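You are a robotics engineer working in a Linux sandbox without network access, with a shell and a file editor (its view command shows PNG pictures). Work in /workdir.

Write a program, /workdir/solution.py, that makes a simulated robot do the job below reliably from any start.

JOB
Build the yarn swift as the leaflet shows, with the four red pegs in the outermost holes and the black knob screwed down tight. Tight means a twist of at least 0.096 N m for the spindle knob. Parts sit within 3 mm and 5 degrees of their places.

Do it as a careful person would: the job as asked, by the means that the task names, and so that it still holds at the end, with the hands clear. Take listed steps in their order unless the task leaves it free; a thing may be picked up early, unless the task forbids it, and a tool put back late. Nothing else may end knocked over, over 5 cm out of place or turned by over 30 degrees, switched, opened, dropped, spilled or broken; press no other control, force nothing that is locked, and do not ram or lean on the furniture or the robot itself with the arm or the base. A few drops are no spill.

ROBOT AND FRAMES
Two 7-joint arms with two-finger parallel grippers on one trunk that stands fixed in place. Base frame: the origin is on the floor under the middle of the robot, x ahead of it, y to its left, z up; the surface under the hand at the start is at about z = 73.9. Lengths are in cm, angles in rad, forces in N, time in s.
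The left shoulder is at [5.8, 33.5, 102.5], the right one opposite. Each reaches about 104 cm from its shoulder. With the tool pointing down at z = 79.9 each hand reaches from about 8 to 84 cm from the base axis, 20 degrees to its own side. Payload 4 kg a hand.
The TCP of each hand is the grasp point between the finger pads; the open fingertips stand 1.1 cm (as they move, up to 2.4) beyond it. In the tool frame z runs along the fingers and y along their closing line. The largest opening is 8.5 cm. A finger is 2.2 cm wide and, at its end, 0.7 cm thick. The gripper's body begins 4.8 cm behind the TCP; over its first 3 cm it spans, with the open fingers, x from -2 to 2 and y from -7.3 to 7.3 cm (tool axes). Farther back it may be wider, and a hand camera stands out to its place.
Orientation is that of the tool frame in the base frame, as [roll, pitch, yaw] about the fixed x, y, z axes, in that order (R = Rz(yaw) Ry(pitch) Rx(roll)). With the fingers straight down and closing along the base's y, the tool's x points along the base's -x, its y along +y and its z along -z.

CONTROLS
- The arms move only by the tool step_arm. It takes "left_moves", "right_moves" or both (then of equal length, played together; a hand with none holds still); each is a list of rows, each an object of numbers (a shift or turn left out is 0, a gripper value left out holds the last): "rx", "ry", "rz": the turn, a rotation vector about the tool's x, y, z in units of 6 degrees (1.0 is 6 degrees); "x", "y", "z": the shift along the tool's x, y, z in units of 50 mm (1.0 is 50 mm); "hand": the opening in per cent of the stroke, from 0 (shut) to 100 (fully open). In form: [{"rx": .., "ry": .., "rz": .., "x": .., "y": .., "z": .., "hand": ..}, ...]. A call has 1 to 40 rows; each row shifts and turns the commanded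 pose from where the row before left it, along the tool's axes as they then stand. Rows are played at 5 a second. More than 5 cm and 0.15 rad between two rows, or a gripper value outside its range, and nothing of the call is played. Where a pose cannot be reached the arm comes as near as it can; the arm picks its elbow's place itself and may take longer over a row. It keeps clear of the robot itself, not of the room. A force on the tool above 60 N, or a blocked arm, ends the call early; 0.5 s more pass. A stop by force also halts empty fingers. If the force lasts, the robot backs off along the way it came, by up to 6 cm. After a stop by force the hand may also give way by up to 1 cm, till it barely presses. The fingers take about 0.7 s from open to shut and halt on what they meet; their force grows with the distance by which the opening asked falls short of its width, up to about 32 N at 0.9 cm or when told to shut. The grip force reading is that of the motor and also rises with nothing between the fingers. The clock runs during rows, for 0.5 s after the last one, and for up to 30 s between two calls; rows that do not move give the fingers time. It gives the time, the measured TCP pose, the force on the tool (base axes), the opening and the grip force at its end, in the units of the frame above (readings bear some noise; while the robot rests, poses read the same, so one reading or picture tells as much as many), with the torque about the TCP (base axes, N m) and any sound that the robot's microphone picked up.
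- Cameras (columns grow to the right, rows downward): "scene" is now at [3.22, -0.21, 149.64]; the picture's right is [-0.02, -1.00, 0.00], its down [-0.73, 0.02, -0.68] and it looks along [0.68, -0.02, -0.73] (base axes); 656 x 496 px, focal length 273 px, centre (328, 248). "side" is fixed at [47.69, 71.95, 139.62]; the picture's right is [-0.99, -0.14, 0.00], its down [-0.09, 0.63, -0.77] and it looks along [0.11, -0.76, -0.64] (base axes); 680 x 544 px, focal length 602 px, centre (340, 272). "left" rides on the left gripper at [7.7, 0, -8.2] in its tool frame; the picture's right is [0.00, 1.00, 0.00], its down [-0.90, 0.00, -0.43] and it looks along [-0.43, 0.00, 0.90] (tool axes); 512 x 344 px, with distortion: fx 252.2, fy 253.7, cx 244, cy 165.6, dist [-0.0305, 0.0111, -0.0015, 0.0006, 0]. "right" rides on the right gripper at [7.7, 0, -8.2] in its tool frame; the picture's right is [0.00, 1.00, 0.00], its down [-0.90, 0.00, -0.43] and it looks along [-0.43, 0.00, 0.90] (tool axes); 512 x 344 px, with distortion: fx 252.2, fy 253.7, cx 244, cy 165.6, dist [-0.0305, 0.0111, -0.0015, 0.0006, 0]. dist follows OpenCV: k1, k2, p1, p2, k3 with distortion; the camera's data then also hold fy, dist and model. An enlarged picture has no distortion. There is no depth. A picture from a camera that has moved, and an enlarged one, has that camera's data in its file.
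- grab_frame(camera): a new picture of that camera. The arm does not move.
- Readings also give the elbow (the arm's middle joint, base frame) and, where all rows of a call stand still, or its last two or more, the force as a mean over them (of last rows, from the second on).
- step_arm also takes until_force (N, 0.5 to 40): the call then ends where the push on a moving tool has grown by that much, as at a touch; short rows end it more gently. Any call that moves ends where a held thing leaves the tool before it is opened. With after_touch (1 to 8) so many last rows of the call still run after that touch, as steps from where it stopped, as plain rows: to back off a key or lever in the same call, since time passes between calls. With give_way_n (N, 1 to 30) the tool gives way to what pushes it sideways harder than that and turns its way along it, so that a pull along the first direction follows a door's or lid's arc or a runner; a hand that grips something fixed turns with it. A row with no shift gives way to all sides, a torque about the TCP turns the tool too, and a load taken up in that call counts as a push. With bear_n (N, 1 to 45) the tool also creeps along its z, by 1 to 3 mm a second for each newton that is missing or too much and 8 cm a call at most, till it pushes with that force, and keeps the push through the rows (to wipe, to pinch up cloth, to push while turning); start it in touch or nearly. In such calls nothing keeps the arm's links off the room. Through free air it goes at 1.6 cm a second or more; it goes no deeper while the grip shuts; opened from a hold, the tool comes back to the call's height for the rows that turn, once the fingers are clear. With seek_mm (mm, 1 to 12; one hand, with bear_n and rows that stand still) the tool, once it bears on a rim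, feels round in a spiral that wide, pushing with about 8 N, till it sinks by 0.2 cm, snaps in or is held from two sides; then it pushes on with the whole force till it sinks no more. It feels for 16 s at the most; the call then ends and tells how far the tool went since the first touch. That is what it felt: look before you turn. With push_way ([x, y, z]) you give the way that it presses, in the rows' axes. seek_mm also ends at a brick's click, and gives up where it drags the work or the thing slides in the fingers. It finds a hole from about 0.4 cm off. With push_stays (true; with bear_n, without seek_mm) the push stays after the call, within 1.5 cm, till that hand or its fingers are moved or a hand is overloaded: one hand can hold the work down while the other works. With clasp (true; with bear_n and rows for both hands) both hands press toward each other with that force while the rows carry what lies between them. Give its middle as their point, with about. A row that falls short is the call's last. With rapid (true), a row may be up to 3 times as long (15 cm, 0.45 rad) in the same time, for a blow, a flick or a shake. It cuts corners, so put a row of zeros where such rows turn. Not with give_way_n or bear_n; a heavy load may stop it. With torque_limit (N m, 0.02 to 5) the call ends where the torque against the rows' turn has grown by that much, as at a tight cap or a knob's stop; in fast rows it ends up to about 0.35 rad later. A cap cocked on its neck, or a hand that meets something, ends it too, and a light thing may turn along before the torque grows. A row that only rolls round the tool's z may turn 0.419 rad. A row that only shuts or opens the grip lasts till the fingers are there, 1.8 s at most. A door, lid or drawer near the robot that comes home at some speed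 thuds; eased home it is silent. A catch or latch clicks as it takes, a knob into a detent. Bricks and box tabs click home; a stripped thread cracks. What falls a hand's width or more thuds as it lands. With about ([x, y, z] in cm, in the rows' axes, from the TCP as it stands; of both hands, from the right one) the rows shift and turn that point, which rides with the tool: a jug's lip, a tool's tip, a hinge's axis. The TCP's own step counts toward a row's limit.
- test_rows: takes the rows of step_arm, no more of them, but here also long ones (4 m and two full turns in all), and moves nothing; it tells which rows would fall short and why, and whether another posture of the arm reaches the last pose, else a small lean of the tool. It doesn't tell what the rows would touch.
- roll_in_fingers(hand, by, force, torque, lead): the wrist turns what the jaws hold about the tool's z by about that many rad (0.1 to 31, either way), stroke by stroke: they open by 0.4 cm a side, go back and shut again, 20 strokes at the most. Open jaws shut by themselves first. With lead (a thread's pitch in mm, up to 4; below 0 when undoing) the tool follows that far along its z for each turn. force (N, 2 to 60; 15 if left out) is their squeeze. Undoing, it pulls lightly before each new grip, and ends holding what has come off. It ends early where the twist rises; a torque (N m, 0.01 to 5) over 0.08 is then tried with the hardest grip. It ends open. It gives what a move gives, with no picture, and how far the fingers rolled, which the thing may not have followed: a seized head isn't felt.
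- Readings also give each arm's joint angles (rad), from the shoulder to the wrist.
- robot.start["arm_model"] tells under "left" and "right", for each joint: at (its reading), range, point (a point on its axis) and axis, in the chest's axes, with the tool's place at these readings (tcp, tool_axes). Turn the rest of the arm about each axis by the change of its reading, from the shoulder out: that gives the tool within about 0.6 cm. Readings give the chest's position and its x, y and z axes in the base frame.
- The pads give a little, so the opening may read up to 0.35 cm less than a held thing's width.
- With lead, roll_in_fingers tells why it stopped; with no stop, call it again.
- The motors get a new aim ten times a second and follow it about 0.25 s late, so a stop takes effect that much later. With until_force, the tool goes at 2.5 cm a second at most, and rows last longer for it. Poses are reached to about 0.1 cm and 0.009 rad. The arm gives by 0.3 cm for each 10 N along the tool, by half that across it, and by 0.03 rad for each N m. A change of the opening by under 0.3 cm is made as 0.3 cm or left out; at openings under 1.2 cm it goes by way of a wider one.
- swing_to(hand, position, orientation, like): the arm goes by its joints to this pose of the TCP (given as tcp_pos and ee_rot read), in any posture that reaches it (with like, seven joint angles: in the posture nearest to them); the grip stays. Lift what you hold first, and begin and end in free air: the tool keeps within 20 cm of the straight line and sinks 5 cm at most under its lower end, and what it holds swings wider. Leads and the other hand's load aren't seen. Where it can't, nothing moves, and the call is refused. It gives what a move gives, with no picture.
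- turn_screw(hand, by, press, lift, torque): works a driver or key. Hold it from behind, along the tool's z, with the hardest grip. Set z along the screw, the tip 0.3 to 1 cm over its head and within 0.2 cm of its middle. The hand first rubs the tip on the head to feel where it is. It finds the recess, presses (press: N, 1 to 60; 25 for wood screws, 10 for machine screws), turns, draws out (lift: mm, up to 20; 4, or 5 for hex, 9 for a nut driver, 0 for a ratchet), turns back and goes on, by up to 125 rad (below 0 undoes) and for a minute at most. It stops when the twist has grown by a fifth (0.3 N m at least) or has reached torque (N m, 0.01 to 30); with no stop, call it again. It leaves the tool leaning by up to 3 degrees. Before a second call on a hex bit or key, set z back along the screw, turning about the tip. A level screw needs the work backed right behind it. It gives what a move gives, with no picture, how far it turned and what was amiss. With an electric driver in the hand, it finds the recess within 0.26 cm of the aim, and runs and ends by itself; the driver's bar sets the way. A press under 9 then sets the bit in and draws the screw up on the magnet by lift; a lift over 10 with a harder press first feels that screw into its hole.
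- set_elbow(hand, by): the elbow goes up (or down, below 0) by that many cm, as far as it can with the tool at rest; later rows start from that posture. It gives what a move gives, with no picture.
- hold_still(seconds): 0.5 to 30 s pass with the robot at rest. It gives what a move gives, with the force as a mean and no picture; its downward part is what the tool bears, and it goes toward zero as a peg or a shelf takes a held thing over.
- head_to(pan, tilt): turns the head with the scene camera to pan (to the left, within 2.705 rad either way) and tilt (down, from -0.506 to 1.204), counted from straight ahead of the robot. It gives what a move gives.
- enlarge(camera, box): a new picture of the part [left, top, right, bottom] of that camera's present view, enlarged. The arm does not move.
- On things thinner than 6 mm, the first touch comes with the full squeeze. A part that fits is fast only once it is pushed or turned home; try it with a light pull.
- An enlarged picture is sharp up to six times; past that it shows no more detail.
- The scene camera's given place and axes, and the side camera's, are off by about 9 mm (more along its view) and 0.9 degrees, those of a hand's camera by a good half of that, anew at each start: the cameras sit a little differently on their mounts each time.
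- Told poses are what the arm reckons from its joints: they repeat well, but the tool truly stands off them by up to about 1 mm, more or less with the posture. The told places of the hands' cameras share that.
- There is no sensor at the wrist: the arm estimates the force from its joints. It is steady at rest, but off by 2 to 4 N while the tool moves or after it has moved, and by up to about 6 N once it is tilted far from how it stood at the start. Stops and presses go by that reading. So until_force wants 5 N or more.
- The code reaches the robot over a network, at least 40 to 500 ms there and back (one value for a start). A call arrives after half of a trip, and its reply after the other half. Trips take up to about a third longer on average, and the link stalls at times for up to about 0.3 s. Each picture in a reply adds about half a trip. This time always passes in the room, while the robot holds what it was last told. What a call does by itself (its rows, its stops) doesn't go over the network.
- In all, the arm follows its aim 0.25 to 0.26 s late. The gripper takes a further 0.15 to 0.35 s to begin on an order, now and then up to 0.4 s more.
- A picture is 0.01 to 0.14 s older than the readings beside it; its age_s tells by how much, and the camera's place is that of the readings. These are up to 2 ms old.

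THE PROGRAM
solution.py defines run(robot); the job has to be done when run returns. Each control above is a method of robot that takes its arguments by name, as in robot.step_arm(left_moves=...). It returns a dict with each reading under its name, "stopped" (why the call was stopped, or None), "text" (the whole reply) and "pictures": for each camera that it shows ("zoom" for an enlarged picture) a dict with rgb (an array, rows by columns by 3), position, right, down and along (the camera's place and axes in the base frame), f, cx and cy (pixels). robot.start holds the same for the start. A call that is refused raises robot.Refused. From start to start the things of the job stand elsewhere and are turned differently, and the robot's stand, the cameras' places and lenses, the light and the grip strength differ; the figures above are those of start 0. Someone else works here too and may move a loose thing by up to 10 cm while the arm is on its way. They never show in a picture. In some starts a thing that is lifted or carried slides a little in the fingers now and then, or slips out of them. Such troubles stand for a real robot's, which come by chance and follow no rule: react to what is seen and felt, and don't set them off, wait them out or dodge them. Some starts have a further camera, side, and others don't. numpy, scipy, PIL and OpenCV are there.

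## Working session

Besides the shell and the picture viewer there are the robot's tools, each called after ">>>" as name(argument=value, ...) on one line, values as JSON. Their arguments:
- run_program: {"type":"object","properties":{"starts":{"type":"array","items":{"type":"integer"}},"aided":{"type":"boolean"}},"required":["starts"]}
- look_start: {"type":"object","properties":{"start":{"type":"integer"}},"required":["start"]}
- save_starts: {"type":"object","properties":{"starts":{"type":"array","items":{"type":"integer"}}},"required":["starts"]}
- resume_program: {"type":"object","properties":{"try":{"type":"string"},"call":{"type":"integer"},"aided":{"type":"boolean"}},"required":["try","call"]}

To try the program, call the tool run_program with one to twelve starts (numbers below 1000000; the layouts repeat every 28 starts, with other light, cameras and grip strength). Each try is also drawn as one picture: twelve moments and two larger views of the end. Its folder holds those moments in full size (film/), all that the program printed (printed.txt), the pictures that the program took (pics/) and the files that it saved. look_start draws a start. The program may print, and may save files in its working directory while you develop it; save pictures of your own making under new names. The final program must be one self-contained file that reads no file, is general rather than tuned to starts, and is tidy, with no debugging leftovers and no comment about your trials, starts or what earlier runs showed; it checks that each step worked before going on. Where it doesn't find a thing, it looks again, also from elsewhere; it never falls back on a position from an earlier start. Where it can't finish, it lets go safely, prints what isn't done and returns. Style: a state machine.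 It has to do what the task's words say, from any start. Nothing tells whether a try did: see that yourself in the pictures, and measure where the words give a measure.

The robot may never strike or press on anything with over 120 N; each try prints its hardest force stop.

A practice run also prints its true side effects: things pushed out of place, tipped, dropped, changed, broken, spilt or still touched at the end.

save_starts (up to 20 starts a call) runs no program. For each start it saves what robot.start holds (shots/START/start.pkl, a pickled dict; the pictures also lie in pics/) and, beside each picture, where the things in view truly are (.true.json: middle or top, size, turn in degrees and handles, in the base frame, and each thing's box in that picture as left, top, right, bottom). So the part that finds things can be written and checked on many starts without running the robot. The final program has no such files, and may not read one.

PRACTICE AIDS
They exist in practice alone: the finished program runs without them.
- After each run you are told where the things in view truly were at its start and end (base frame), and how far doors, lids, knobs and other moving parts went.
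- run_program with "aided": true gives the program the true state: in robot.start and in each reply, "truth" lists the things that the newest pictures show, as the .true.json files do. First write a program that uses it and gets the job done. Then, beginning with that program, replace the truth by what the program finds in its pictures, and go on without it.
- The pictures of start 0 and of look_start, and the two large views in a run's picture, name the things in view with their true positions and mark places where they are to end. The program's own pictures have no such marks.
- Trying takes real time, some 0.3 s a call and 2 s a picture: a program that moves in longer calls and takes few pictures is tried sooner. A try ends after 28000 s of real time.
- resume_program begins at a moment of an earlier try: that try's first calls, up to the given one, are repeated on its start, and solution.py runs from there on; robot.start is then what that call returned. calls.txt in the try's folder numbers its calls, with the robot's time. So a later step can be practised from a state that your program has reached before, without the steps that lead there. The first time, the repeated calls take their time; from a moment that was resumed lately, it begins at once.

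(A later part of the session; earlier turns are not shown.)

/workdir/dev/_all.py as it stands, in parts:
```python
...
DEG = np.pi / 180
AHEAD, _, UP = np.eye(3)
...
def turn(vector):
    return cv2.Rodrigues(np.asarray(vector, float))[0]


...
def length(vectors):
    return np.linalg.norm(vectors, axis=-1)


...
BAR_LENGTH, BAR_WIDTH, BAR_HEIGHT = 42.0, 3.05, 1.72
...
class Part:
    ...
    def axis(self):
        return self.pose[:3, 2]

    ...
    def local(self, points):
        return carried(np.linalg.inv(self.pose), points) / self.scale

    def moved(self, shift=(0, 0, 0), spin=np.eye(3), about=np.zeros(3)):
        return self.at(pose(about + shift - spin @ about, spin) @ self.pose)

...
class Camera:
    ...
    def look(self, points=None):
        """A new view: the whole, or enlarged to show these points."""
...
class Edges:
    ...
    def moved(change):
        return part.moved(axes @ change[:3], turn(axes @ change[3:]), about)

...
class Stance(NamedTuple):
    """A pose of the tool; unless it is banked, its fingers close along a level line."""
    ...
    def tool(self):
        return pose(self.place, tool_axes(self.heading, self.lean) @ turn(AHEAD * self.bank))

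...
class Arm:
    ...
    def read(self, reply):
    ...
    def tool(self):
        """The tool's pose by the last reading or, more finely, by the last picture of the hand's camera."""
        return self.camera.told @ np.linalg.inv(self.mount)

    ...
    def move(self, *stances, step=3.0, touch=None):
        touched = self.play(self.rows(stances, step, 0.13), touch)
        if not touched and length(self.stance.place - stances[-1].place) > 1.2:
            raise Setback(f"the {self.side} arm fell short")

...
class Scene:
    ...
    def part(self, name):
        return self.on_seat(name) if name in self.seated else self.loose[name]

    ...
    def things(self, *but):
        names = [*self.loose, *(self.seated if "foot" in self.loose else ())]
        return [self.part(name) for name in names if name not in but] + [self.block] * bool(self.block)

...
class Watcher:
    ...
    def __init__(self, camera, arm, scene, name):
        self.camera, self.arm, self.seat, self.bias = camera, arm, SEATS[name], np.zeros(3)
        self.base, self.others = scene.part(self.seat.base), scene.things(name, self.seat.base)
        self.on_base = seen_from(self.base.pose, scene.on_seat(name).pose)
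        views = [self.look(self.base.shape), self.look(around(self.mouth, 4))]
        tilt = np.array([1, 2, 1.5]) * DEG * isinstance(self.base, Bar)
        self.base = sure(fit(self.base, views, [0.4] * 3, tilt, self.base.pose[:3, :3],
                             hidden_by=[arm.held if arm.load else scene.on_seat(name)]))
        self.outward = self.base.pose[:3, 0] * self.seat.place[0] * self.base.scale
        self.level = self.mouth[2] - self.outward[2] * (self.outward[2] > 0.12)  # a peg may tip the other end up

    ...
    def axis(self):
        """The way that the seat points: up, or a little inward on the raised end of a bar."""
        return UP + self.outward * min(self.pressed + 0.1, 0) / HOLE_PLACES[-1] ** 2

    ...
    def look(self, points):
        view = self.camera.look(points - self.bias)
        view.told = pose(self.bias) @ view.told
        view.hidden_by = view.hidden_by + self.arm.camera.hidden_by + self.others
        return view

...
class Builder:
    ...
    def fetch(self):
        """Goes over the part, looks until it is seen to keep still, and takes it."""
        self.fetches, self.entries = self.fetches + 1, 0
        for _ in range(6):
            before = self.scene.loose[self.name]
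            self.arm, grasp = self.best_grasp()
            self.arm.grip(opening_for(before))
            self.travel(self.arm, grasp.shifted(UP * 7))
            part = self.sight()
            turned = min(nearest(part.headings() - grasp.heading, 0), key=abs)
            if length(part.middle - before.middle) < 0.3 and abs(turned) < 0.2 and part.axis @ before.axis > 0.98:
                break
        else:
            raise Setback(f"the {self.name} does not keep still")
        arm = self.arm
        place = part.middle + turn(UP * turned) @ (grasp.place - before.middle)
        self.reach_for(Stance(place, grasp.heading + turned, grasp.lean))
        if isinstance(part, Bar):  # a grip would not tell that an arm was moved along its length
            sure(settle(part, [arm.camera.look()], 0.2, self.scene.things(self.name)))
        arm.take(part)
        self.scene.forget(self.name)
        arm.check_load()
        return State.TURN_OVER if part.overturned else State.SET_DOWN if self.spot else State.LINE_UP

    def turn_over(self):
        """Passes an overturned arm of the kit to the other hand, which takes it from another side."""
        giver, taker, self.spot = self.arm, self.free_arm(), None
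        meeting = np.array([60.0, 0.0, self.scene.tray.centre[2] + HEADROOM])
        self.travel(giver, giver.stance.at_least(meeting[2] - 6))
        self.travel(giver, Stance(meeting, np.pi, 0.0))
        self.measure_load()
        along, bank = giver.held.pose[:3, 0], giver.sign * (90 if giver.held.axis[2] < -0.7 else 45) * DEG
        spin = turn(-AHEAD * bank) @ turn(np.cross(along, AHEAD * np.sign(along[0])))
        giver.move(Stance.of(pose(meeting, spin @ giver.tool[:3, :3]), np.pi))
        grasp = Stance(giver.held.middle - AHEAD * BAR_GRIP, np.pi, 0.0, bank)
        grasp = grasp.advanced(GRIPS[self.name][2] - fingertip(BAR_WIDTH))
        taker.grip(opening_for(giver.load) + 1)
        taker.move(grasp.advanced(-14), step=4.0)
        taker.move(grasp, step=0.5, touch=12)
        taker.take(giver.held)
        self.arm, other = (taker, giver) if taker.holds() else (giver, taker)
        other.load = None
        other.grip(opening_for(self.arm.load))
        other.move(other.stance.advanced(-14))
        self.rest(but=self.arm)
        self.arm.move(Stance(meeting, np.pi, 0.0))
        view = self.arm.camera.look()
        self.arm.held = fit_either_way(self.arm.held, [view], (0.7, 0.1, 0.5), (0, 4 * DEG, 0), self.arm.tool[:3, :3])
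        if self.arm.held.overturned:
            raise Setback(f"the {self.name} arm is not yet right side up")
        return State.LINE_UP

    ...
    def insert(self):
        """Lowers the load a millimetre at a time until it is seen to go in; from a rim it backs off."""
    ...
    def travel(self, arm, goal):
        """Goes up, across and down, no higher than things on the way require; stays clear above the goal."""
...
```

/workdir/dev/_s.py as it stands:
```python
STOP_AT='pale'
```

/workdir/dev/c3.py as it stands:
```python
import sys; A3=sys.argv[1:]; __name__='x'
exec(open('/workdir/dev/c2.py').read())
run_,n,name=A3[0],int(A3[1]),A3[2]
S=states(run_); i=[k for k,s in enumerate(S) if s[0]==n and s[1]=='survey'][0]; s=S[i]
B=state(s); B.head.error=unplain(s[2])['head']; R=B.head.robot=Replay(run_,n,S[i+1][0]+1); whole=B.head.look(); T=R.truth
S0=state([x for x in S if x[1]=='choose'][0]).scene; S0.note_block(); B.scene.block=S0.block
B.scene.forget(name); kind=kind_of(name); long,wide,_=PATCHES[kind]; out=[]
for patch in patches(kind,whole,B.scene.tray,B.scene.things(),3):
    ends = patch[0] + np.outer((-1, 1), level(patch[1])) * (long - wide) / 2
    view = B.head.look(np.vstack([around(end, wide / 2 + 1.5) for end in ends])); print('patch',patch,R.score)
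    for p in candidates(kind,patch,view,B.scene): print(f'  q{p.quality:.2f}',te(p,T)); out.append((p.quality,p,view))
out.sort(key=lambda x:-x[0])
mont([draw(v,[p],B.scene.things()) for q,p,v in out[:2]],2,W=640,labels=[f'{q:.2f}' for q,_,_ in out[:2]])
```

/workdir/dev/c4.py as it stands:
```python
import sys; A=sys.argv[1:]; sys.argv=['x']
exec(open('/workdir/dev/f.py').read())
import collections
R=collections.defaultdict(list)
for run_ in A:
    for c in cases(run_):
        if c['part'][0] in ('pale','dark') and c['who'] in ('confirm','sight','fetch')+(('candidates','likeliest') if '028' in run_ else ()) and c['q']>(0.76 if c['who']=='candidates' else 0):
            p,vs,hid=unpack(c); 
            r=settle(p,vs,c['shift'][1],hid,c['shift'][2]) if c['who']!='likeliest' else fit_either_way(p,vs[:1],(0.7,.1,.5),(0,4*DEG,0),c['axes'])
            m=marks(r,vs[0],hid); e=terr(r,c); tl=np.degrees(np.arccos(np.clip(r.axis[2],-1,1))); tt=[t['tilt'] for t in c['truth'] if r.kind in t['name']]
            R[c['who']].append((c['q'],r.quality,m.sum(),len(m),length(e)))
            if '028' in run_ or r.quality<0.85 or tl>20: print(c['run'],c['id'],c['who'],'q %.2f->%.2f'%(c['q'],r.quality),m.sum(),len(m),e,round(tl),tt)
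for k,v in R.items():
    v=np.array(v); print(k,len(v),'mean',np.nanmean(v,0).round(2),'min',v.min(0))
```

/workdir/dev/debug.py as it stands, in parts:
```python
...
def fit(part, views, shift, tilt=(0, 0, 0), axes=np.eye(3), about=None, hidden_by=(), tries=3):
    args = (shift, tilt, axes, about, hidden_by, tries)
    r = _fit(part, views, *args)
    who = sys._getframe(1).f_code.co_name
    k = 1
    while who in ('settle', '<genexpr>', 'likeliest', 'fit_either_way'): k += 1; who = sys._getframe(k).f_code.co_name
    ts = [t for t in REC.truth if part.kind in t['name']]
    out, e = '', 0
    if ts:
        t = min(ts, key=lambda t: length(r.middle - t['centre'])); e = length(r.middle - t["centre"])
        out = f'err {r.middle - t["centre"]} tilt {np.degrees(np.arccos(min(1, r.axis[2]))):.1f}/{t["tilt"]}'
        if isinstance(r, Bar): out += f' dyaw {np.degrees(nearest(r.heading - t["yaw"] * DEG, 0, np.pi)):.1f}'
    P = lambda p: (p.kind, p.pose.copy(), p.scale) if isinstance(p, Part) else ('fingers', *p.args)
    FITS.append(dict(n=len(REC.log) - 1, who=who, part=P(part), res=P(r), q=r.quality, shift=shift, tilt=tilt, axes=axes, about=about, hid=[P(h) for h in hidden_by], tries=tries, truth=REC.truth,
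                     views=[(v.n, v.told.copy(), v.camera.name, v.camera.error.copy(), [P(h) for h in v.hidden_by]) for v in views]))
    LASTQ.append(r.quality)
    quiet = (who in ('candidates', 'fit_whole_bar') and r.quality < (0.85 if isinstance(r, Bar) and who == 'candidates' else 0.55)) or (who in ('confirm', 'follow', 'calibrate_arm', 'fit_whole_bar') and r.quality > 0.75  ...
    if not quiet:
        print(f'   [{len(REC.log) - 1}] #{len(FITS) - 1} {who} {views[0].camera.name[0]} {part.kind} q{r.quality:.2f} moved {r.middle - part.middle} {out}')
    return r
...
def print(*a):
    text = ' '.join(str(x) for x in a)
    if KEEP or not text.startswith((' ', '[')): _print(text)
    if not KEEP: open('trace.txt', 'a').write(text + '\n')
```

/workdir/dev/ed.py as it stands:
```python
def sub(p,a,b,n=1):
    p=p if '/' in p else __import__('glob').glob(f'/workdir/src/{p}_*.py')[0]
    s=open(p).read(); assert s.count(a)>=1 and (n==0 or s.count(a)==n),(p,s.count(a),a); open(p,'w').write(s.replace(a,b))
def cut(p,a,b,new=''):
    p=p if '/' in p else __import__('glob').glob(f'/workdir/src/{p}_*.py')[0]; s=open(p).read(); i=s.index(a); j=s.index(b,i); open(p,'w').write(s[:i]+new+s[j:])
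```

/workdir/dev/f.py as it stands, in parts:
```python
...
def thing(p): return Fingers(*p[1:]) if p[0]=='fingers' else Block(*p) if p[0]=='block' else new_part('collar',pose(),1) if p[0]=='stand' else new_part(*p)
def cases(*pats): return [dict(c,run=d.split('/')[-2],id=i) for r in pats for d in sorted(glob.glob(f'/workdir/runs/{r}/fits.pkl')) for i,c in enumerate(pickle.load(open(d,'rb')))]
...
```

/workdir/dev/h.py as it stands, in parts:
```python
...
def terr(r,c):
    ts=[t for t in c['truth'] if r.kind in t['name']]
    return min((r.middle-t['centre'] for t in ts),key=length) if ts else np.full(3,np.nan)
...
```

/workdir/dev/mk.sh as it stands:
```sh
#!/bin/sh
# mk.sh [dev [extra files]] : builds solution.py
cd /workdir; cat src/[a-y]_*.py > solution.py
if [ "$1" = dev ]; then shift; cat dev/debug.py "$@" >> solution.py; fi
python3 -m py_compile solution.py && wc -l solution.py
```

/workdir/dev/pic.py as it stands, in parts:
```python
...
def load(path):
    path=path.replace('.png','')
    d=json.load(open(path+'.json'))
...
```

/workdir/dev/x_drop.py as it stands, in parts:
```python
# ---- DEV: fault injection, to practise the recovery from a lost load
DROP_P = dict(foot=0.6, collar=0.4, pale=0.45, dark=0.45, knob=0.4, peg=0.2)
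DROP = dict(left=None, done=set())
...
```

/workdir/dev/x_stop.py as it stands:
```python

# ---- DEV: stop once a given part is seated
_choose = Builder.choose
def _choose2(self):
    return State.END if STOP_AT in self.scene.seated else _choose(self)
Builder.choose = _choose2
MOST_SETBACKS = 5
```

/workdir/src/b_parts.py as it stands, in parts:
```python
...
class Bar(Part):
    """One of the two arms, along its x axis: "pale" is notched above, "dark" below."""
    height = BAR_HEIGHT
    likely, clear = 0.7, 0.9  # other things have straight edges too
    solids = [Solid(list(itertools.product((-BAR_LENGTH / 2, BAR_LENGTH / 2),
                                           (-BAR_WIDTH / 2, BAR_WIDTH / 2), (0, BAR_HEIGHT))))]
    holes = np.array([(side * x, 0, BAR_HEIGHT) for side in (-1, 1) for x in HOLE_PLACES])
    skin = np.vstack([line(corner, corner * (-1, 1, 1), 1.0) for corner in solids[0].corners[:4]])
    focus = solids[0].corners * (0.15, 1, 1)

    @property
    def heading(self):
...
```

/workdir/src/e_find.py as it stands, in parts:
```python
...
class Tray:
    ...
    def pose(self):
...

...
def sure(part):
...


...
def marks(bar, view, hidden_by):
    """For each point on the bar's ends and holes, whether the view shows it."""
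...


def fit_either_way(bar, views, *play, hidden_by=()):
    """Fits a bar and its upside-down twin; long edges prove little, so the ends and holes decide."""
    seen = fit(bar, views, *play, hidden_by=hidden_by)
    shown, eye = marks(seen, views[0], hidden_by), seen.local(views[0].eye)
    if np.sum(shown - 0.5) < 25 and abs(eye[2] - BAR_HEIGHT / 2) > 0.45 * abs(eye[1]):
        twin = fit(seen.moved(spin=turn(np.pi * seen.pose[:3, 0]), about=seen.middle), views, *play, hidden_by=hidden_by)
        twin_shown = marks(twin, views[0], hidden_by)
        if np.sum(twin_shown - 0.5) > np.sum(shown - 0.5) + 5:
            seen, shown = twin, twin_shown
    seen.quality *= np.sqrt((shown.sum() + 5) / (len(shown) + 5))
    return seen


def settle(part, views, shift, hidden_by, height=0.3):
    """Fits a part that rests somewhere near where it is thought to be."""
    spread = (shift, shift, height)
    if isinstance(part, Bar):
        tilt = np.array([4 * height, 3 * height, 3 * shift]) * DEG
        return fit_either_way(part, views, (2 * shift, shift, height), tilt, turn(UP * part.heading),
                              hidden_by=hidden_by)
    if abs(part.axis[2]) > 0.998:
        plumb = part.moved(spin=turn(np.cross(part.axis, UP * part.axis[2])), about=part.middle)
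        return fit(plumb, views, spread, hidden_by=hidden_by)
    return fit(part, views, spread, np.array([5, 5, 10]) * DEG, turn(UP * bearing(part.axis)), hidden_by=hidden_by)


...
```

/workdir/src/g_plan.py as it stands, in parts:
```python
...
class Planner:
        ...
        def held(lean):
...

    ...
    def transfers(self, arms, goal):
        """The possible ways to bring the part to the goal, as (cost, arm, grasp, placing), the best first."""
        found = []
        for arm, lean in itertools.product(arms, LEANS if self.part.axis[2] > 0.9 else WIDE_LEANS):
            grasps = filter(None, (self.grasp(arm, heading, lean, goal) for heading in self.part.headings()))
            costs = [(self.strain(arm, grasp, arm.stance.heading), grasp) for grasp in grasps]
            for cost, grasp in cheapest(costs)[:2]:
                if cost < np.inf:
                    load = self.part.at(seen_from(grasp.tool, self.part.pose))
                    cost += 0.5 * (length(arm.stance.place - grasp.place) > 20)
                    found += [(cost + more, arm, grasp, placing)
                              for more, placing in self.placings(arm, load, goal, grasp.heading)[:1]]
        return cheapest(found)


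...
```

```bash
cd /workdir && python3 - <<'EOF'
import sys; sys.path.insert(0,'dev')
from ed import *
cut('e','def fit_either_way','def settle','''def settle_bar(bar, views, shift, hidden_by, height):
    """Fits a bar; since long edges prove little, its ends and holes decide how far along and which way up it lies."""
    axes, tilt = turn(UP * bar.heading), np.array([4 * height, 3 * height, 3 * shift]) * DEG
    best = bar = fit(bar, views, (shift, shift, height), tilt, axes, hidden_by=hidden_by)
    shown, eye = marks(bar, views[0], hidden_by), bar.local(views[0].eye)
    rolls = (0, np.pi) if abs(eye[2] - BAR_HEIGHT / 2) > 0.45 * abs(eye[1]) else (0,)
    for roll in rolls if np.sum(shown - 0.7) < 12 else ():
        twin = bar.moved(spin=turn(roll * bar.pose[:3, 0]), about=bar.middle)
        twin = fit(twin, views, (2.5, shift / 2, height / 2), tilt / 4, axes, hidden_by=hidden_by)
        twin_shown = marks(twin, views[0], hidden_by)
        if np.sum(twin_shown - 0.6) > np.sum(shown - 0.6) + 3:
            best, shown = twin, twin_shown
    best.quality *= np.sqrt((shown.sum() + 3) / (len(shown) + 5))
    return best


''')
cut('e','    spread = (shift, shift, height)\n','    if abs(part.axis[2]) > 0.998','''    if isinstance(part, Bar):
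        return settle_bar(part, views, shift, hidden_by, height)
    spread = (shift, shift, height)
''')
sub('k','''        self.arm.move(Stance(meeting, np.pi, 0.0))
        view = self.arm.camera.look()
        self.arm.held = fit_either_way(self.arm.held, [view], (0.7, 0.1, 0.5), (0, 4 * DEG, 0), self.arm.tool[:3, :3])
''','''        self.arm.move(Stance(meeting, np.pi - self.arm.sign * np.pi / 2, 0.0))
        self.arm.held = sure(settle(self.arm.held, [self.head.look(self.arm.held.shape)], 0.3, self.arm.camera.hidden_by))
''')
sub('k','''            sure(settle(part, [arm.camera.look()], 0.2, self.scene.things(self.name)))
''','''            sure(fit(part, [arm.camera.look()], [0.2] * 3, [DEG] * 3, hidden_by=self.scene.things(self.name)))
''')
EOF
sed -i "s/'fit_either_way'/'settle_bar'/" dev/debug.py; sed -i "s/'candidates','likeliest'/'candidates',/; s/('confirm','sight','fetch')/('confirm','sight')/; s/0.76 if/0.64 if/" dev/c4.py
(timeout 550 python3 dev/c4.py 026_start* 027_start3 > /tmp/a.txt 2>&1 &) ; timeout 550 python3 dev/c4.py 028_start9 | awk '{split($5,a,"->"); if (a[2]>0.68) print}' | head -70; sleep 25; cat /tmp/a.txt; python3 dev/c3.py 027_start10 264 pale | head -16;
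```

```text
028_start9 1 confirm q 0.98->0.97 92 92 [ 0.04 -0.04  0.06] 0 [0]
028_start9 9 candidates q 0.88->0.86 81 88 [ 0.44 -0.07 -0.34] 102 [102]
028_start9 10 candidates q 0.94->0.90 83 87 [ 0.25 -0.09 -0.13] 103 [102]
028_start9 15 candidates q 0.73->0.83 78 86 [ 0.36 -0.14 -0.22] 103 [102]
028_start9 16 candidates q 0.82->0.69 55 76 [ 1.47  0.73 -1.81] 102 [102]
028_start9 49 sight q 0.94->0.87 10 10 [ 0.2  -0.37 -0.42] 103 [102]
028_start9 50 sight q 0.81->0.72 35 43 [ 0.43 -0.87 -0.34] 77 [102]
028_start9 53 sight q 0.92->0.72 6 10 [ 0.16 -0.29 -0.44] 103 [102]
028_start9 54 sight q 0.95->0.74 6 10 [-0.09  0.25 -0.49] 103 [102]
028_start9 55 sight q 0.82->0.76 35 40 [-0.14  0.35 -0.52] 77 [102]
028_start9 58 sight q 0.92->0.84 9 10 [-0.08  0.23 -0.56] 104 [102]
028_start9 60 confirm q 0.96->0.92 83 87 [ 0.05 -0.04  0.03] 103 [102]
028_start9 61 confirm q 0.98->0.97 92 92 [ 0.04 -0.04  0.06] 0 [0]
028_start9 73 confirm q 0.98->0.97 92 92 [ 0.04 -0.04  0.06] 0 [0]
028_start9 81 candidates q 0.90->0.82 81 89 [ 0.46 -0.06 -0.34] 99 [99]
028_start9 83 candidates q 0.84->0.70 11 16 [-0.51 -0.79  1.11] 160 [99]
028_start9 86 candidates q 0.71->0.81 81 88 [ 0.38 -0.11 -0.23] 99 [99]
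028_start9 117 sight q 0.94->0.77 0.0 0 [ 0.31 -0.56 -0.51] 81 [99]
028_start9 118 sight q 0.94->0.73 0.0 0 [ 0.24 -0.47 -0.51] 81 [99]
028_start9 124 confirm q 0.94->0.93 92 92 [ 0.04 -0.04  0.06] 0 [0]
028_start9 160 candidates q 0.85->0.71 8 10 [33.13 26.1   1.26] 57 [11]
028_start9 169 candidates q 1.00->0.77 0.0 0 [33.99 34.57  0.4 ] 90 [11]
028_start9 172 confirm q 0.94->0.93 92 92 [ 0.04 -0.04  0.06] 0 [0]
028_start9 178 candidates q 0.65->0.94 91 91 [-0.28 -0.06  0.77] 9 [11]
028_start9 219 candidates q 1.00->0.77 0.0 0 [33.96 35.33  0.4 ] 90 [11]
028_start9 222 confirm q 0.94->0.93 91 91 [ 0.04 -0.04  0.06] 0 [0]
028_start9 228 candidates q 0.65->0.94 90 90 [-0.27 -0.07  0.74] 10 [11]
028_start9 268 candidates q 1.00->0.77 0.0 0 [34.03 34.32  0.39] 90 [11]
confirm 87 mean [ 0.97  0.96 97.79 97.83  0.1 ] min [ 0.94  0.93 91.   91.    0.04]
sight 29 mean [ 0.98  0.97 58.45 58.59  0.11] min [ 0.95  0.93 54.   54.    0.04]
patch (array([56.24,  6.32, 76.06]), np.float64(2.1333333333333337)) 0.5950679448349319
  q0.77 (array([ 0.17,  0.12, -0.28]), 176, np.float64(177.4))
  q0.78 (array([ 0.49,  0.1 , -0.67]), 176, np.float64(178.9))
  q0.44 (array([-0.03, -0.2 , -0.6 ]), 176, np.float64(76.5))
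  q0.39 (array([-0.47, -0.19,  0.77]), 176, np.float64(104.1))
  q0.41 (array([-0.72, -0.33,  1.22]), 176, np.float64(102.8))
  q0.33 (array([-1.34, -0.69, -0.75]), 176, np.float64(152.0))
  q0.31 (array([-1.16, -0.87, -0.84]), 176, np.float64(152.2))
  q0.31 (array([-1.28, -0.52, -0.94]), 176, np.float64(27.4))
  q0.32 (array([ 0.28,  0.54, -0.54]), 176, np.float64(154.6))
  q0.50 (array([ 0.14,  0.14, -0.07]), 176, np.float64(153.8))
  q0.56 (array([-0.17, -0.03,  0.27]), 176, np.float64(166.9))
  q0.39 (array([-1.5 , -0.66, -0.62]), 176, np.float64(63.5))
  q0.55 (array([ 0.97,  0.21, -0.22]), 176, np.float64(65.2))
  q0.55 (array([0.68, 0.17, 0.17]), 176, np.float64(65.2))
  q0.35 (array([-0.15,  0.17,  0.09]), 176, np.float64(121.8))
```

```bash
cd /workdir && sed -i 's/likely, clear = 0.7, 0.9 /likely, clear = 0.68, 0.88 /' src/b_parts.py && python3 dev/res.py 027_start10 264 survey && dev/mk.sh dev dev/_resume.py dev/x_stop.py dev/_s.py
```

```text
(264, 'survey')
2254 solution.py
```

>>> resume_program(try="027_start10", call=264, aided=true)

```text
start 10: the program ran to its end; ended at 668 s after 256 calls; force stops 0; side effects: none; picture: runs/029_start10/film.png
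truly, at the start (base frame, cm): swift foot middle [70.5, -3.6, 78.0], turned -94.0 degrees; bearing collar middle [66.3, -39.3, 75.3], turned -164.0 degrees; pale swift arm middle [54.3, 15.9, 75.4], turned -94.0 degrees; dark swift arm middle [57.4, -20.8, 75.4], turned -94.0 degrees; red swift peg middle [70.8, 30.0, 78.9], turned -94.0 degrees; red swift peg middle [76.4, 29.6, 78.9], turned -94.0 degrees; red swift peg middle [70.4, 24.4, 78.9], turned -94.0 degrees; red swift peg middle [75.9, 24.0, 78.9], turned -94.0 degrees; spindle knob middle [72.4, -34.9, 75.9], turned 28.0 degrees; green project tray middle [64.5, -3.1, 75.0], turned -94.0 degrees
truly, at the end (base frame, cm): swift foot middle [64.0, 9.0, 78.0], turned -81.0 degrees; bearing collar middle [64.0, 9.1, 77.5], turned -103.0 degrees; pale swift arm middle [64.0, 9.0, 79.1], turned -65.0 degrees; dark swift arm middle [57.5, -20.6, 75.4], turned -94.0 degrees; red swift peg middle [70.9, 30.2, 78.9], turned -94.0 degrees; red swift peg middle [76.5, 29.8, 78.9], turned -94.0 degrees; red swift peg middle [70.5, 24.6, 78.9], turned -94.0 degrees; red swift peg middle [76.0, 24.2, 78.9], turned -94.0 degrees; spindle knob middle [72.5, -34.8, 75.9], turned 29.0 degrees
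turn_over: the pale arm is not yet right side up
turn_over: the pale arm is not yet right side up
line_up: the hand cannot set the pale down
Not done: seating the dark, seating the knob, seating the peg 1, seating the peg 2, seating the peg 3, seating the peg 4, tightening the knob
```

```bash
cd /workdir && grep -v "way \[\|confirm" runs/029_start10/trace.txt | cut -c1-150 | head -90
```

```text
[1] t=0 SURVEY pale left
   [11] #12 candidates s pale q0.95 moved [-0.16 -0.16  0.35] err [ 0.19  0.12 -0.3 ] tilt 177.9/176 dyaw 1.2
   [11] #15 candidates s pale q0.97 moved [ 0.09 -0.34  0.17] err [ 0.51  0.1  -0.68] tilt 178.7/176 dyaw 1.8
   [11] #42 candidates s pale q0.86 moved [-0.94 -0.62 -2.12] err [ 0.34 -0.44 -3.26] tilt 63.5/176 dyaw 1.7
   [11] #43 candidates s pale q0.86 moved [-0. -0. -0.] err [ 0.34 -0.44 -3.26] tilt 63.5/176 dyaw 1.7
   [11] #44 candidates s pale q0.93 moved [0.13 0.09 0.32] err [ 0.97  0.21 -0.22] tilt 65.2/176 dyaw 1.7
   [11] #45 candidates s pale q0.93 moved [0. 0. 0.] err [ 0.97  0.21 -0.22] tilt 65.2/176 dyaw 1.7
   [11] #46 candidates s pale q0.93 moved [0.13 0.08 0.31] err [0.68 0.17 0.17] tilt 65.2/176 dyaw 1.7
   [11] #47 candidates s pale q0.93 moved [0. 0. 0.] err [0.68 0.17 0.17] tilt 65.2/176 dyaw 1.7
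[13] t=0 CHOOSE pale left
[14] t=0 FETCH pale left
   grasp right [52.93 10.91 77.63] h80 l-45
   [20] #90 sight r pale q0.99 moved [-0.48 -0.12  0.57] err [ 0.03 -0.02 -0.11] tilt 176.9/176 dyaw 0.1
   [20] #91 sight r pale q1.00 moved [-0.    0.    0.03] err [ 0.03 -0.02 -0.09] tilt 176.8/176 dyaw 0.1
   [20] #92 sight r pale q0.76 moved [ 0.07 -0.12  0.09] err [ 0.09 -0.15 -0.03] tilt 3.1/176 dyaw 0.0
   [21] test_rows: left hand would fall short: row 6, 7, 8, 9 (row 6: the arm would meet the other arm; short by 7.8 cm and 0.175 rad; no clear postu
   [22] test_rows: left hand would fall short: row 6, 7, 8, 9 (row 6: the arm would meet the other arm; short by 6.4 cm and 0.157 rad; no clear postu
   [23] test_rows: left hand would fall short: row 6, 7, 8, 9 (row 6: the arm would meet the other arm; short by 4.9 cm and 0.122 rad; another postur
   grasp right [52.61 10.85 77.97] h78 l-45
   [27] #93 sight r pale q0.99 moved [-0.01  0.01  0.08] err [ 0.02 -0.01 -0.04] tilt 176.6/176 dyaw 0.1
   [27] #94 sight r pale q0.99 moved [-0.  0.  0.] err [ 0.02 -0.01 -0.03] tilt 176.6/176 dyaw 0.1
   [27] #95 sight r pale q0.76 moved [ 0.08 -0.12  0.06] err [ 0.09 -0.13  0.03] tilt 3.3/176 dyaw 0.1
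   [29] #96 fetch r pale q1.00 moved [-0.02 -0.03 -0.02] err [-0.01 -0.04 -0.06] tilt 176.6/176 dyaw 0.0
[30] t=345.5 TURN_OVER pale right
   [39] #97 measure_load r pale q0.97 moved [ 0.07  0.01 -0.02] err [-0.05  0.03  0.02] tilt 131.6/132 dyaw 0.0
   [51] #98 turn_over s pale q0.94 moved [ 0.03 -0.11  0.08] err [-0.01 -0.    0.07] tilt 89.1/89 dyaw 0.1
   [51] #99 turn_over s pale q0.94 moved [-0.   -0.01  0.  ] err [-0.02 -0.01  0.07] tilt 89.0/89 dyaw 0.1
   [51] #100 turn_over s pale q0.60 moved [-0.03  0.01  0.03] err [-0.04  0.    0.1 ] tilt 91.0/89 dyaw 0.1
turn_over: the pale arm is not yet right side up
[51] t=395.1 RECOVER pale left
[52] t=397.7 SET_DOWN pale left spot [52.52 -3.69 74.56] axis [0. 0. 1.]
   placing [52.74 -0.29 77.05] h-58 l0
   [57] #101 measure_load l pale q1.00 moved [ 0.03  0.   -0.01] err [0.1  0.01 0.01] tilt 89.7/90 dyaw -0.4
   placing [52.74 -0.29 77.08] h-59 l0
   [60] step_arm t=407.0 stopped in row 11 (left hand): the force on the tool changed by as much as was asked; the  [] [52.75, -0.34, 77.69] [0.9, -1.
   [65] #102 sight l pale q1.00 moved [-0.02  0.    0.03] err [0.02 0.06 0.04] tilt 89.6/90 dyaw -0.0
   [65] #103 sight l pale q1.00 moved [-0. -0.  0.] err [0.02 0.06 0.04] tilt 89.6/90 dyaw -0.0
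[65] t=411.8 SURVEY pale left spot [52.52 -3.69 74.56] axis [0. 0. 1.]
[77] t=418.5 CHOOSE pale left spot [52.52 -3.69 74.56] axis [0. 0. 1.]
[78] t=418.5 FETCH pale left
   grasp left [52.29 -7.04 77.92] h-53 l0
   [84] #114 sight l pale q1.00 moved [-0.01  0.   -0.05] err [0.01 0.05 0.02] tilt 89.6/90 dyaw 0.0
   [84] #115 sight l pale q1.00 moved [-0.  0. -0.] err [0.01 0.05 0.02] tilt 89.6/90 dyaw 0.0
   [86] #116 fetch l pale q1.00 moved [ 0.03 -0.   -0.03] err [0.04 0.02 0.04] tilt 89.7/90 dyaw -0.0
[87] t=436.6 TURN_OVER pale left
   [93] #117 measure_load l pale q0.99 moved [-0.    0.03 -0.01] err [-0.04  0.07 -0.03] tilt 89.9/90 dyaw -0.1
   [105] #118 turn_over s pale q0.99 moved [-0.03  0.03  0.11] err [0.04 0.06 0.06] tilt 179.4/179 dyaw 0.0
   [105] #119 turn_over s pale q0.99 moved [-0.01  0.    0.01] err [0.03 0.06 0.07] tilt 179.4/179 dyaw 0.0
   [105] #120 turn_over s pale q0.61 moved [-0.02 -0.01  0.02] err [0.02 0.04 0.08] tilt 0.6/179 dyaw 0.0
turn_over: the pale arm is not yet right side up
[105] t=477.4 RECOVER pale right
[106] t=479.9 SET_DOWN pale right spot [53.05  3.79 74.56] axis [0. 0. 1.]
   placing [52.85  0.45 77.19] h50 l0
   [110] #121 measure_load r pale q0.99 moved [ 0.02 -0.08 -0.15] err [-0.01 -0.02 -0.15] tilt 179.4/180 dyaw 0.1
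   placing [52.81  0.58 77.37] h50 l1
   [119] #122 sight r pale q0.99 moved [-0.04  0.05 -0.03] err [-0.05  0.   -0.06] tilt 179.9/180 dyaw -0.3
   [119] #123 sight r pale q0.99 moved [-0. -0. -0.] err [-0.05  0.   -0.06] tilt 179.9/180 dyaw -0.3
   [119] #124 sight r pale q0.83 moved [-0.02 -0.21  0.02] err [-0.07 -0.21 -0.04] tilt 0.4/180 dyaw -0.3
[119] t=495.2 SURVEY pale right spot [53.05  3.79 74.56] axis [0. 0. 1.]
[131] t=502.2 CHOOSE pale right spot [53.05  3.79 74.56] axis [0. 0. 1.]
[132] t=502.2 FETCH pale right
   grasp left [52.81  0.63 77.25] h-59 l0
   [137] #135 sight l pale q1.00 moved [0.04 0.06 0.  ] err [-0.    0.08  0.01] tilt 179.7/180 dyaw -0.2
   [137] #136 sight l pale q1.00 moved [ 0.  0. -0.] err [-0.    0.08  0.01] tilt 179.7/180 dyaw -0.2
   [137] #137 sight l pale q0.82 moved [0.04 0.55 0.02] err [0.04 0.63 0.03] tilt 0.2/180 dyaw -0.2
   [139] #138 fetch l pale q1.00 moved [ 0.03  0.05 -0.08] err [0.02 0.08 0.  ] tilt 179.9/180 dyaw -0.3
[140] t=518.6 TURN_OVER pale left
   [146] #139 measure_load l pale q0.96 moved [-0.06  0.06 -0.1 ] err [-0.04  0.1  -0.01] tilt 179.9/180 dyaw 0.6
   [158] #140 turn_over s pale q0.99 moved [-0.02  0.03  0.08] err [0.   0.01 0.11] tilt 0.2/0 dyaw 0.1
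[158] t=561.1 LINE_UP pale right
line_up: the hand cannot set the pale down
[158] t=561.1 RECOVER pale right
[159] t=563.4 SET_DOWN pale right spot [53.05  3.79 74.56] axis [0. 0. 1.]
   placing [52.84  0.31 77.06] h51 l0
   [163] #141 measure_load r pale q0.98 moved [-0.01 -0.09 -0.12] err [-0.04 -0.03 -0.05] tilt 0.4/0 dyaw -0.3
   placing [52.8   0.42 77.19] h50 l-0
   [172] #142 sight r pale q0.99 moved [ 0.    0.11 -0.1 ] err [ 0.06 -0.04 -0.06] tilt 0.1/0 dyaw 0.2
[172] t=578.6 SURVEY pale right spot [53.05  3.79 74.56] axis [0. 0. 1.]
[184] t=585.2 CHOOSE pale right spot [53.05  3.79 74.56] axis [0. 0. 1.]
[185] t=585.2 FETCH pale right
   grasp left [52.84  0.58 77.25] h121 l0
   [190] #151 sight l pale q0.99 moved [-0.02  0.03 -0.04] err [ 0.03  0.01 -0.04] tilt 0.3/0 dyaw 0.3
   [192] #152 fetch l pale q1.00 moved [-0.02 -0.01 -0.03] err [ 0.01  0.   -0.03] tilt 0.3/0 dyaw 0.3
[193] t=601.4 LINE_UP pale left
   placing [62.61 12.09 80.99] h-44 l0
   [204] #153 __init__ r foot q0.61 moved [-0.    0.06 -0.02] err [ 0.    0.15 -0.05] tilt 0.6/0
   watcher 53 cm, -15 deg
   [206] #154 measure_load l pale q0.99 moved [ 0.01 -0.01 -0.  ] err [-0.    0.01  0.05] tilt 0.1/0 dyaw -0.4
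   [207] #155 measure l foot q0.99 moved [-0.02 -0.02  0.08] err [-0.02  0.13  0.03] tilt 0.6/0
[213] t=629.8 INSERT pale left
```

```bash
cd /workdir && python3 - <<'EOF'
import sys; sys.path.insert(0,'dev')
from ed import *
sub('k','''        self.travel(giver, Stance(meeting, np.pi, 0.0))
''','''        self.travel(giver, Stance(meeting, np.pi, giver.stance.lean))
''')
sub('k','giver.sign * (90 if giver.held.axis[2] < -0.7 else 45) * DEG','giver.sign * (45 if abs(giver.load.axis[1]) > 0.7 else 90) * DEG')
sub('g','''                    found += [(cost + more''','''                    cost += 3 * (arm.sign * load.axis[1] < -0.7)  # a bar's holes had best face the other hand
                    found += [(cost + more''')
EOF
python3 dev/f.py 029_start10 153; cat > /tmp/t.py <<'EOF'
import sys; sys.argv=['x']
exec(open('/workdir/dev/f.py').read())
import collections
R=collections.defaultdict(list)
for c in cases('026_*','027_*'):
    e=length(terr(thing(c['res']),c))
    if e<0.5: R[c['who'],c['part'][0],c['views'][0][2]=='scene'].append(c['q'])
for k,v in sorted(R.items()): print(k,len(v),np.percentile(v,[0,3,10,50]))
EOF
python3 /tmp/t.py
```

```text
('<genexpr>', 'collar', False) 9 [0.86 0.87 0.88 0.89]
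('<genexpr>', 'dark', False) 213 [0.82 0.86 0.89 0.94]
('<genexpr>', 'dark', True) 3 [0.98 0.98 0.98 0.98]
('<genexpr>', 'foot', False) 10 [0.96 0.97 0.98 1.  ]
('<genexpr>', 'knob', False) 11 [0.85 0.86 0.88 0.9 ]
('<genexpr>', 'pale', False) 163 [0.82 0.87 0.9  0.96]
('<genexpr>', 'pale', True) 6 [0.97 0.97 0.97 0.97]
('<genexpr>', 'peg', False) 26 [0.76 0.76 0.81 0.9 ]
('__init__', 'dark', False) 95 [0.23 0.72 0.86 0.92]
('__init__', 'foot', False) 169 [0.6  0.7  0.78 0.88]
('__init__', 'pale', False) 61 [0.91 0.92 0.93 0.97]
('calibrate_arm', 'dark', False) 60 [0.94 0.97 0.98 0.99]
('calibrate_arm', 'pale', False) 74 [0.91 0.93 0.96 1.  ]
('confirm', 'collar', True) 15 [0.78 0.79 0.8  0.86]
('confirm', 'dark', True) 131 [0.91 0.93 0.96 0.98]
('confirm', 'foot', True) 306 [0.52 0.81 0.82 0.97]
('confirm', 'knob', True) 132 [0.81 0.83 0.87 0.9 ]
('confirm', 'pale', True) 74 [0.6  0.61 0.71 0.96]
('confirm', 'peg', True) 1125 [0.66 0.77 0.8  0.85]
('fetch', 'dark', False) 20 [0.93 0.94 0.97 0.99]
('fetch', 'pale', False) 22 [0.96 0.96 0.96 0.98]
('follow', 'collar', False) 188 [0.75 0.82 0.86 0.97]
('follow', 'dark', False) 841 [0.16 0.8  0.9  0.94]
('follow', 'knob', False) 165 [0.82 0.84 0.87 0.91]
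('follow', 'pale', False) 540 [0.78 0.88 0.91 0.96]
('follow', 'peg', False) 1395 [0.   0.6  0.78 0.91]
('height_of', 'collar', False) 20 [0.6  0.66 0.82 0.92]
('height_of', 'dark', False) 18 [0.94 0.94 0.94 0.98]
('height_of', 'knob', False) 36 [0.88 0.88 0.89 0.92]
('height_of', 'pale', False) 18 [0.91 0.92 0.93 0.98]
('height_of', 'peg', False) 73 [0.71 0.74 0.8  0.92]
('identify', 'collar', True) 29 [0.76 0.76 0.78 0.86]
('identify', 'dark', True) 2 [0.99 0.99 0.99 0.99]
('identify', 'foot', False) 2 [0.77 0.77 0.77 0.77]
('identify', 'foot', True) 21 [0.95 0.95 0.96 0.97]
('identify', 'knob', False) 3 [0.61 0.61 0.62 0.65]
('identify', 'knob', True) 29 [0.43 0.7  0.83 0.91]
('identify', 'pale', True) 1 [0.98 0.98 0.98 0.98]
('identify', 'peg', False) 6 [0.88 0.88 0.89 0.9 ]
('identify', 'peg', True) 44 [0.5  0.54 0.7  0.79]
('measure', 'collar', False) 12 [0.87 0.88 0.91 0.93]
('measure', 'dark', False) 62 [0.65 0.89 0.9  0.95]
('measure', 'foot', False) 77 [0.   0.94 0.98 1.  ]
('measure', 'knob', False) 12 [0.85 0.85 0.86 0.88]
('measure', 'pale', False) 42 [0.85 0.93 0.95 0.99]
('measure', 'peg', False) 59 [0.76 0.76 0.8  0.89]
('sight', 'collar', False) 29 [0.89 0.9  0.92 0.93]
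('sight', 'dark', False) 20 [0.98 0.98 0.98 0.99]
('sight', 'foot', False) 32 [0.93 0.94 0.95 0.99]
('sight', 'knob', False) 37 [0.67 0.81 0.83 0.88]
('sight', 'pale', False) 23 [0.95 0.95 0.95 0.98]
('sight', 'peg', False) 148 [0.84 0.84 0.87 0.9 ]
('sighting', 'dark', True) 148 [0.78 0.81 0.88 0.95]
('sighting', 'pale', True) 221 [0.15 0.92 0.97 0.99]
('tighten', 'foot', False) 18 [0.98 0.99 0.99 1.  ]
```

View /workdir/dev/m.png

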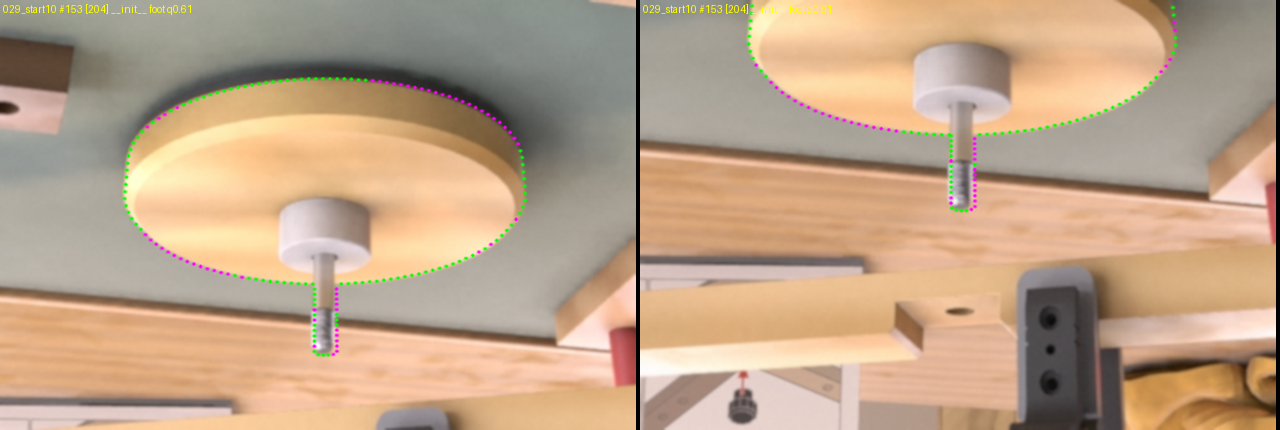

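```bash
cd /workdir && python3 - <<'EOF'
import sys; sys.path.insert(0,'dev')
from ed import *
sub('j','tilt = np.array([1, 2, 1.5]) * DEG * isinstance(self.base, Bar)','tilt = np.array([1, 2, 1.5] if isinstance(self.base, Bar) else [0.3, 0.3, 0]) * DEG')
sub('/workdir/dev/x_drop.py','foot=0.6, collar=0.4, pale=0.45, dark=0.45, knob=0.4, peg=0.2','foot=0.4, collar=0.2, pale=0.4, dark=0.6, knob=0.3, peg=0.2')
EOF
dev/mk.sh dev dev/x_drop.py; cp -r src dev/src_030; rm -rf runs/025_*/pics runs/026_*/pics runs/027_*/pics
```

```text
2282 solution.py
```

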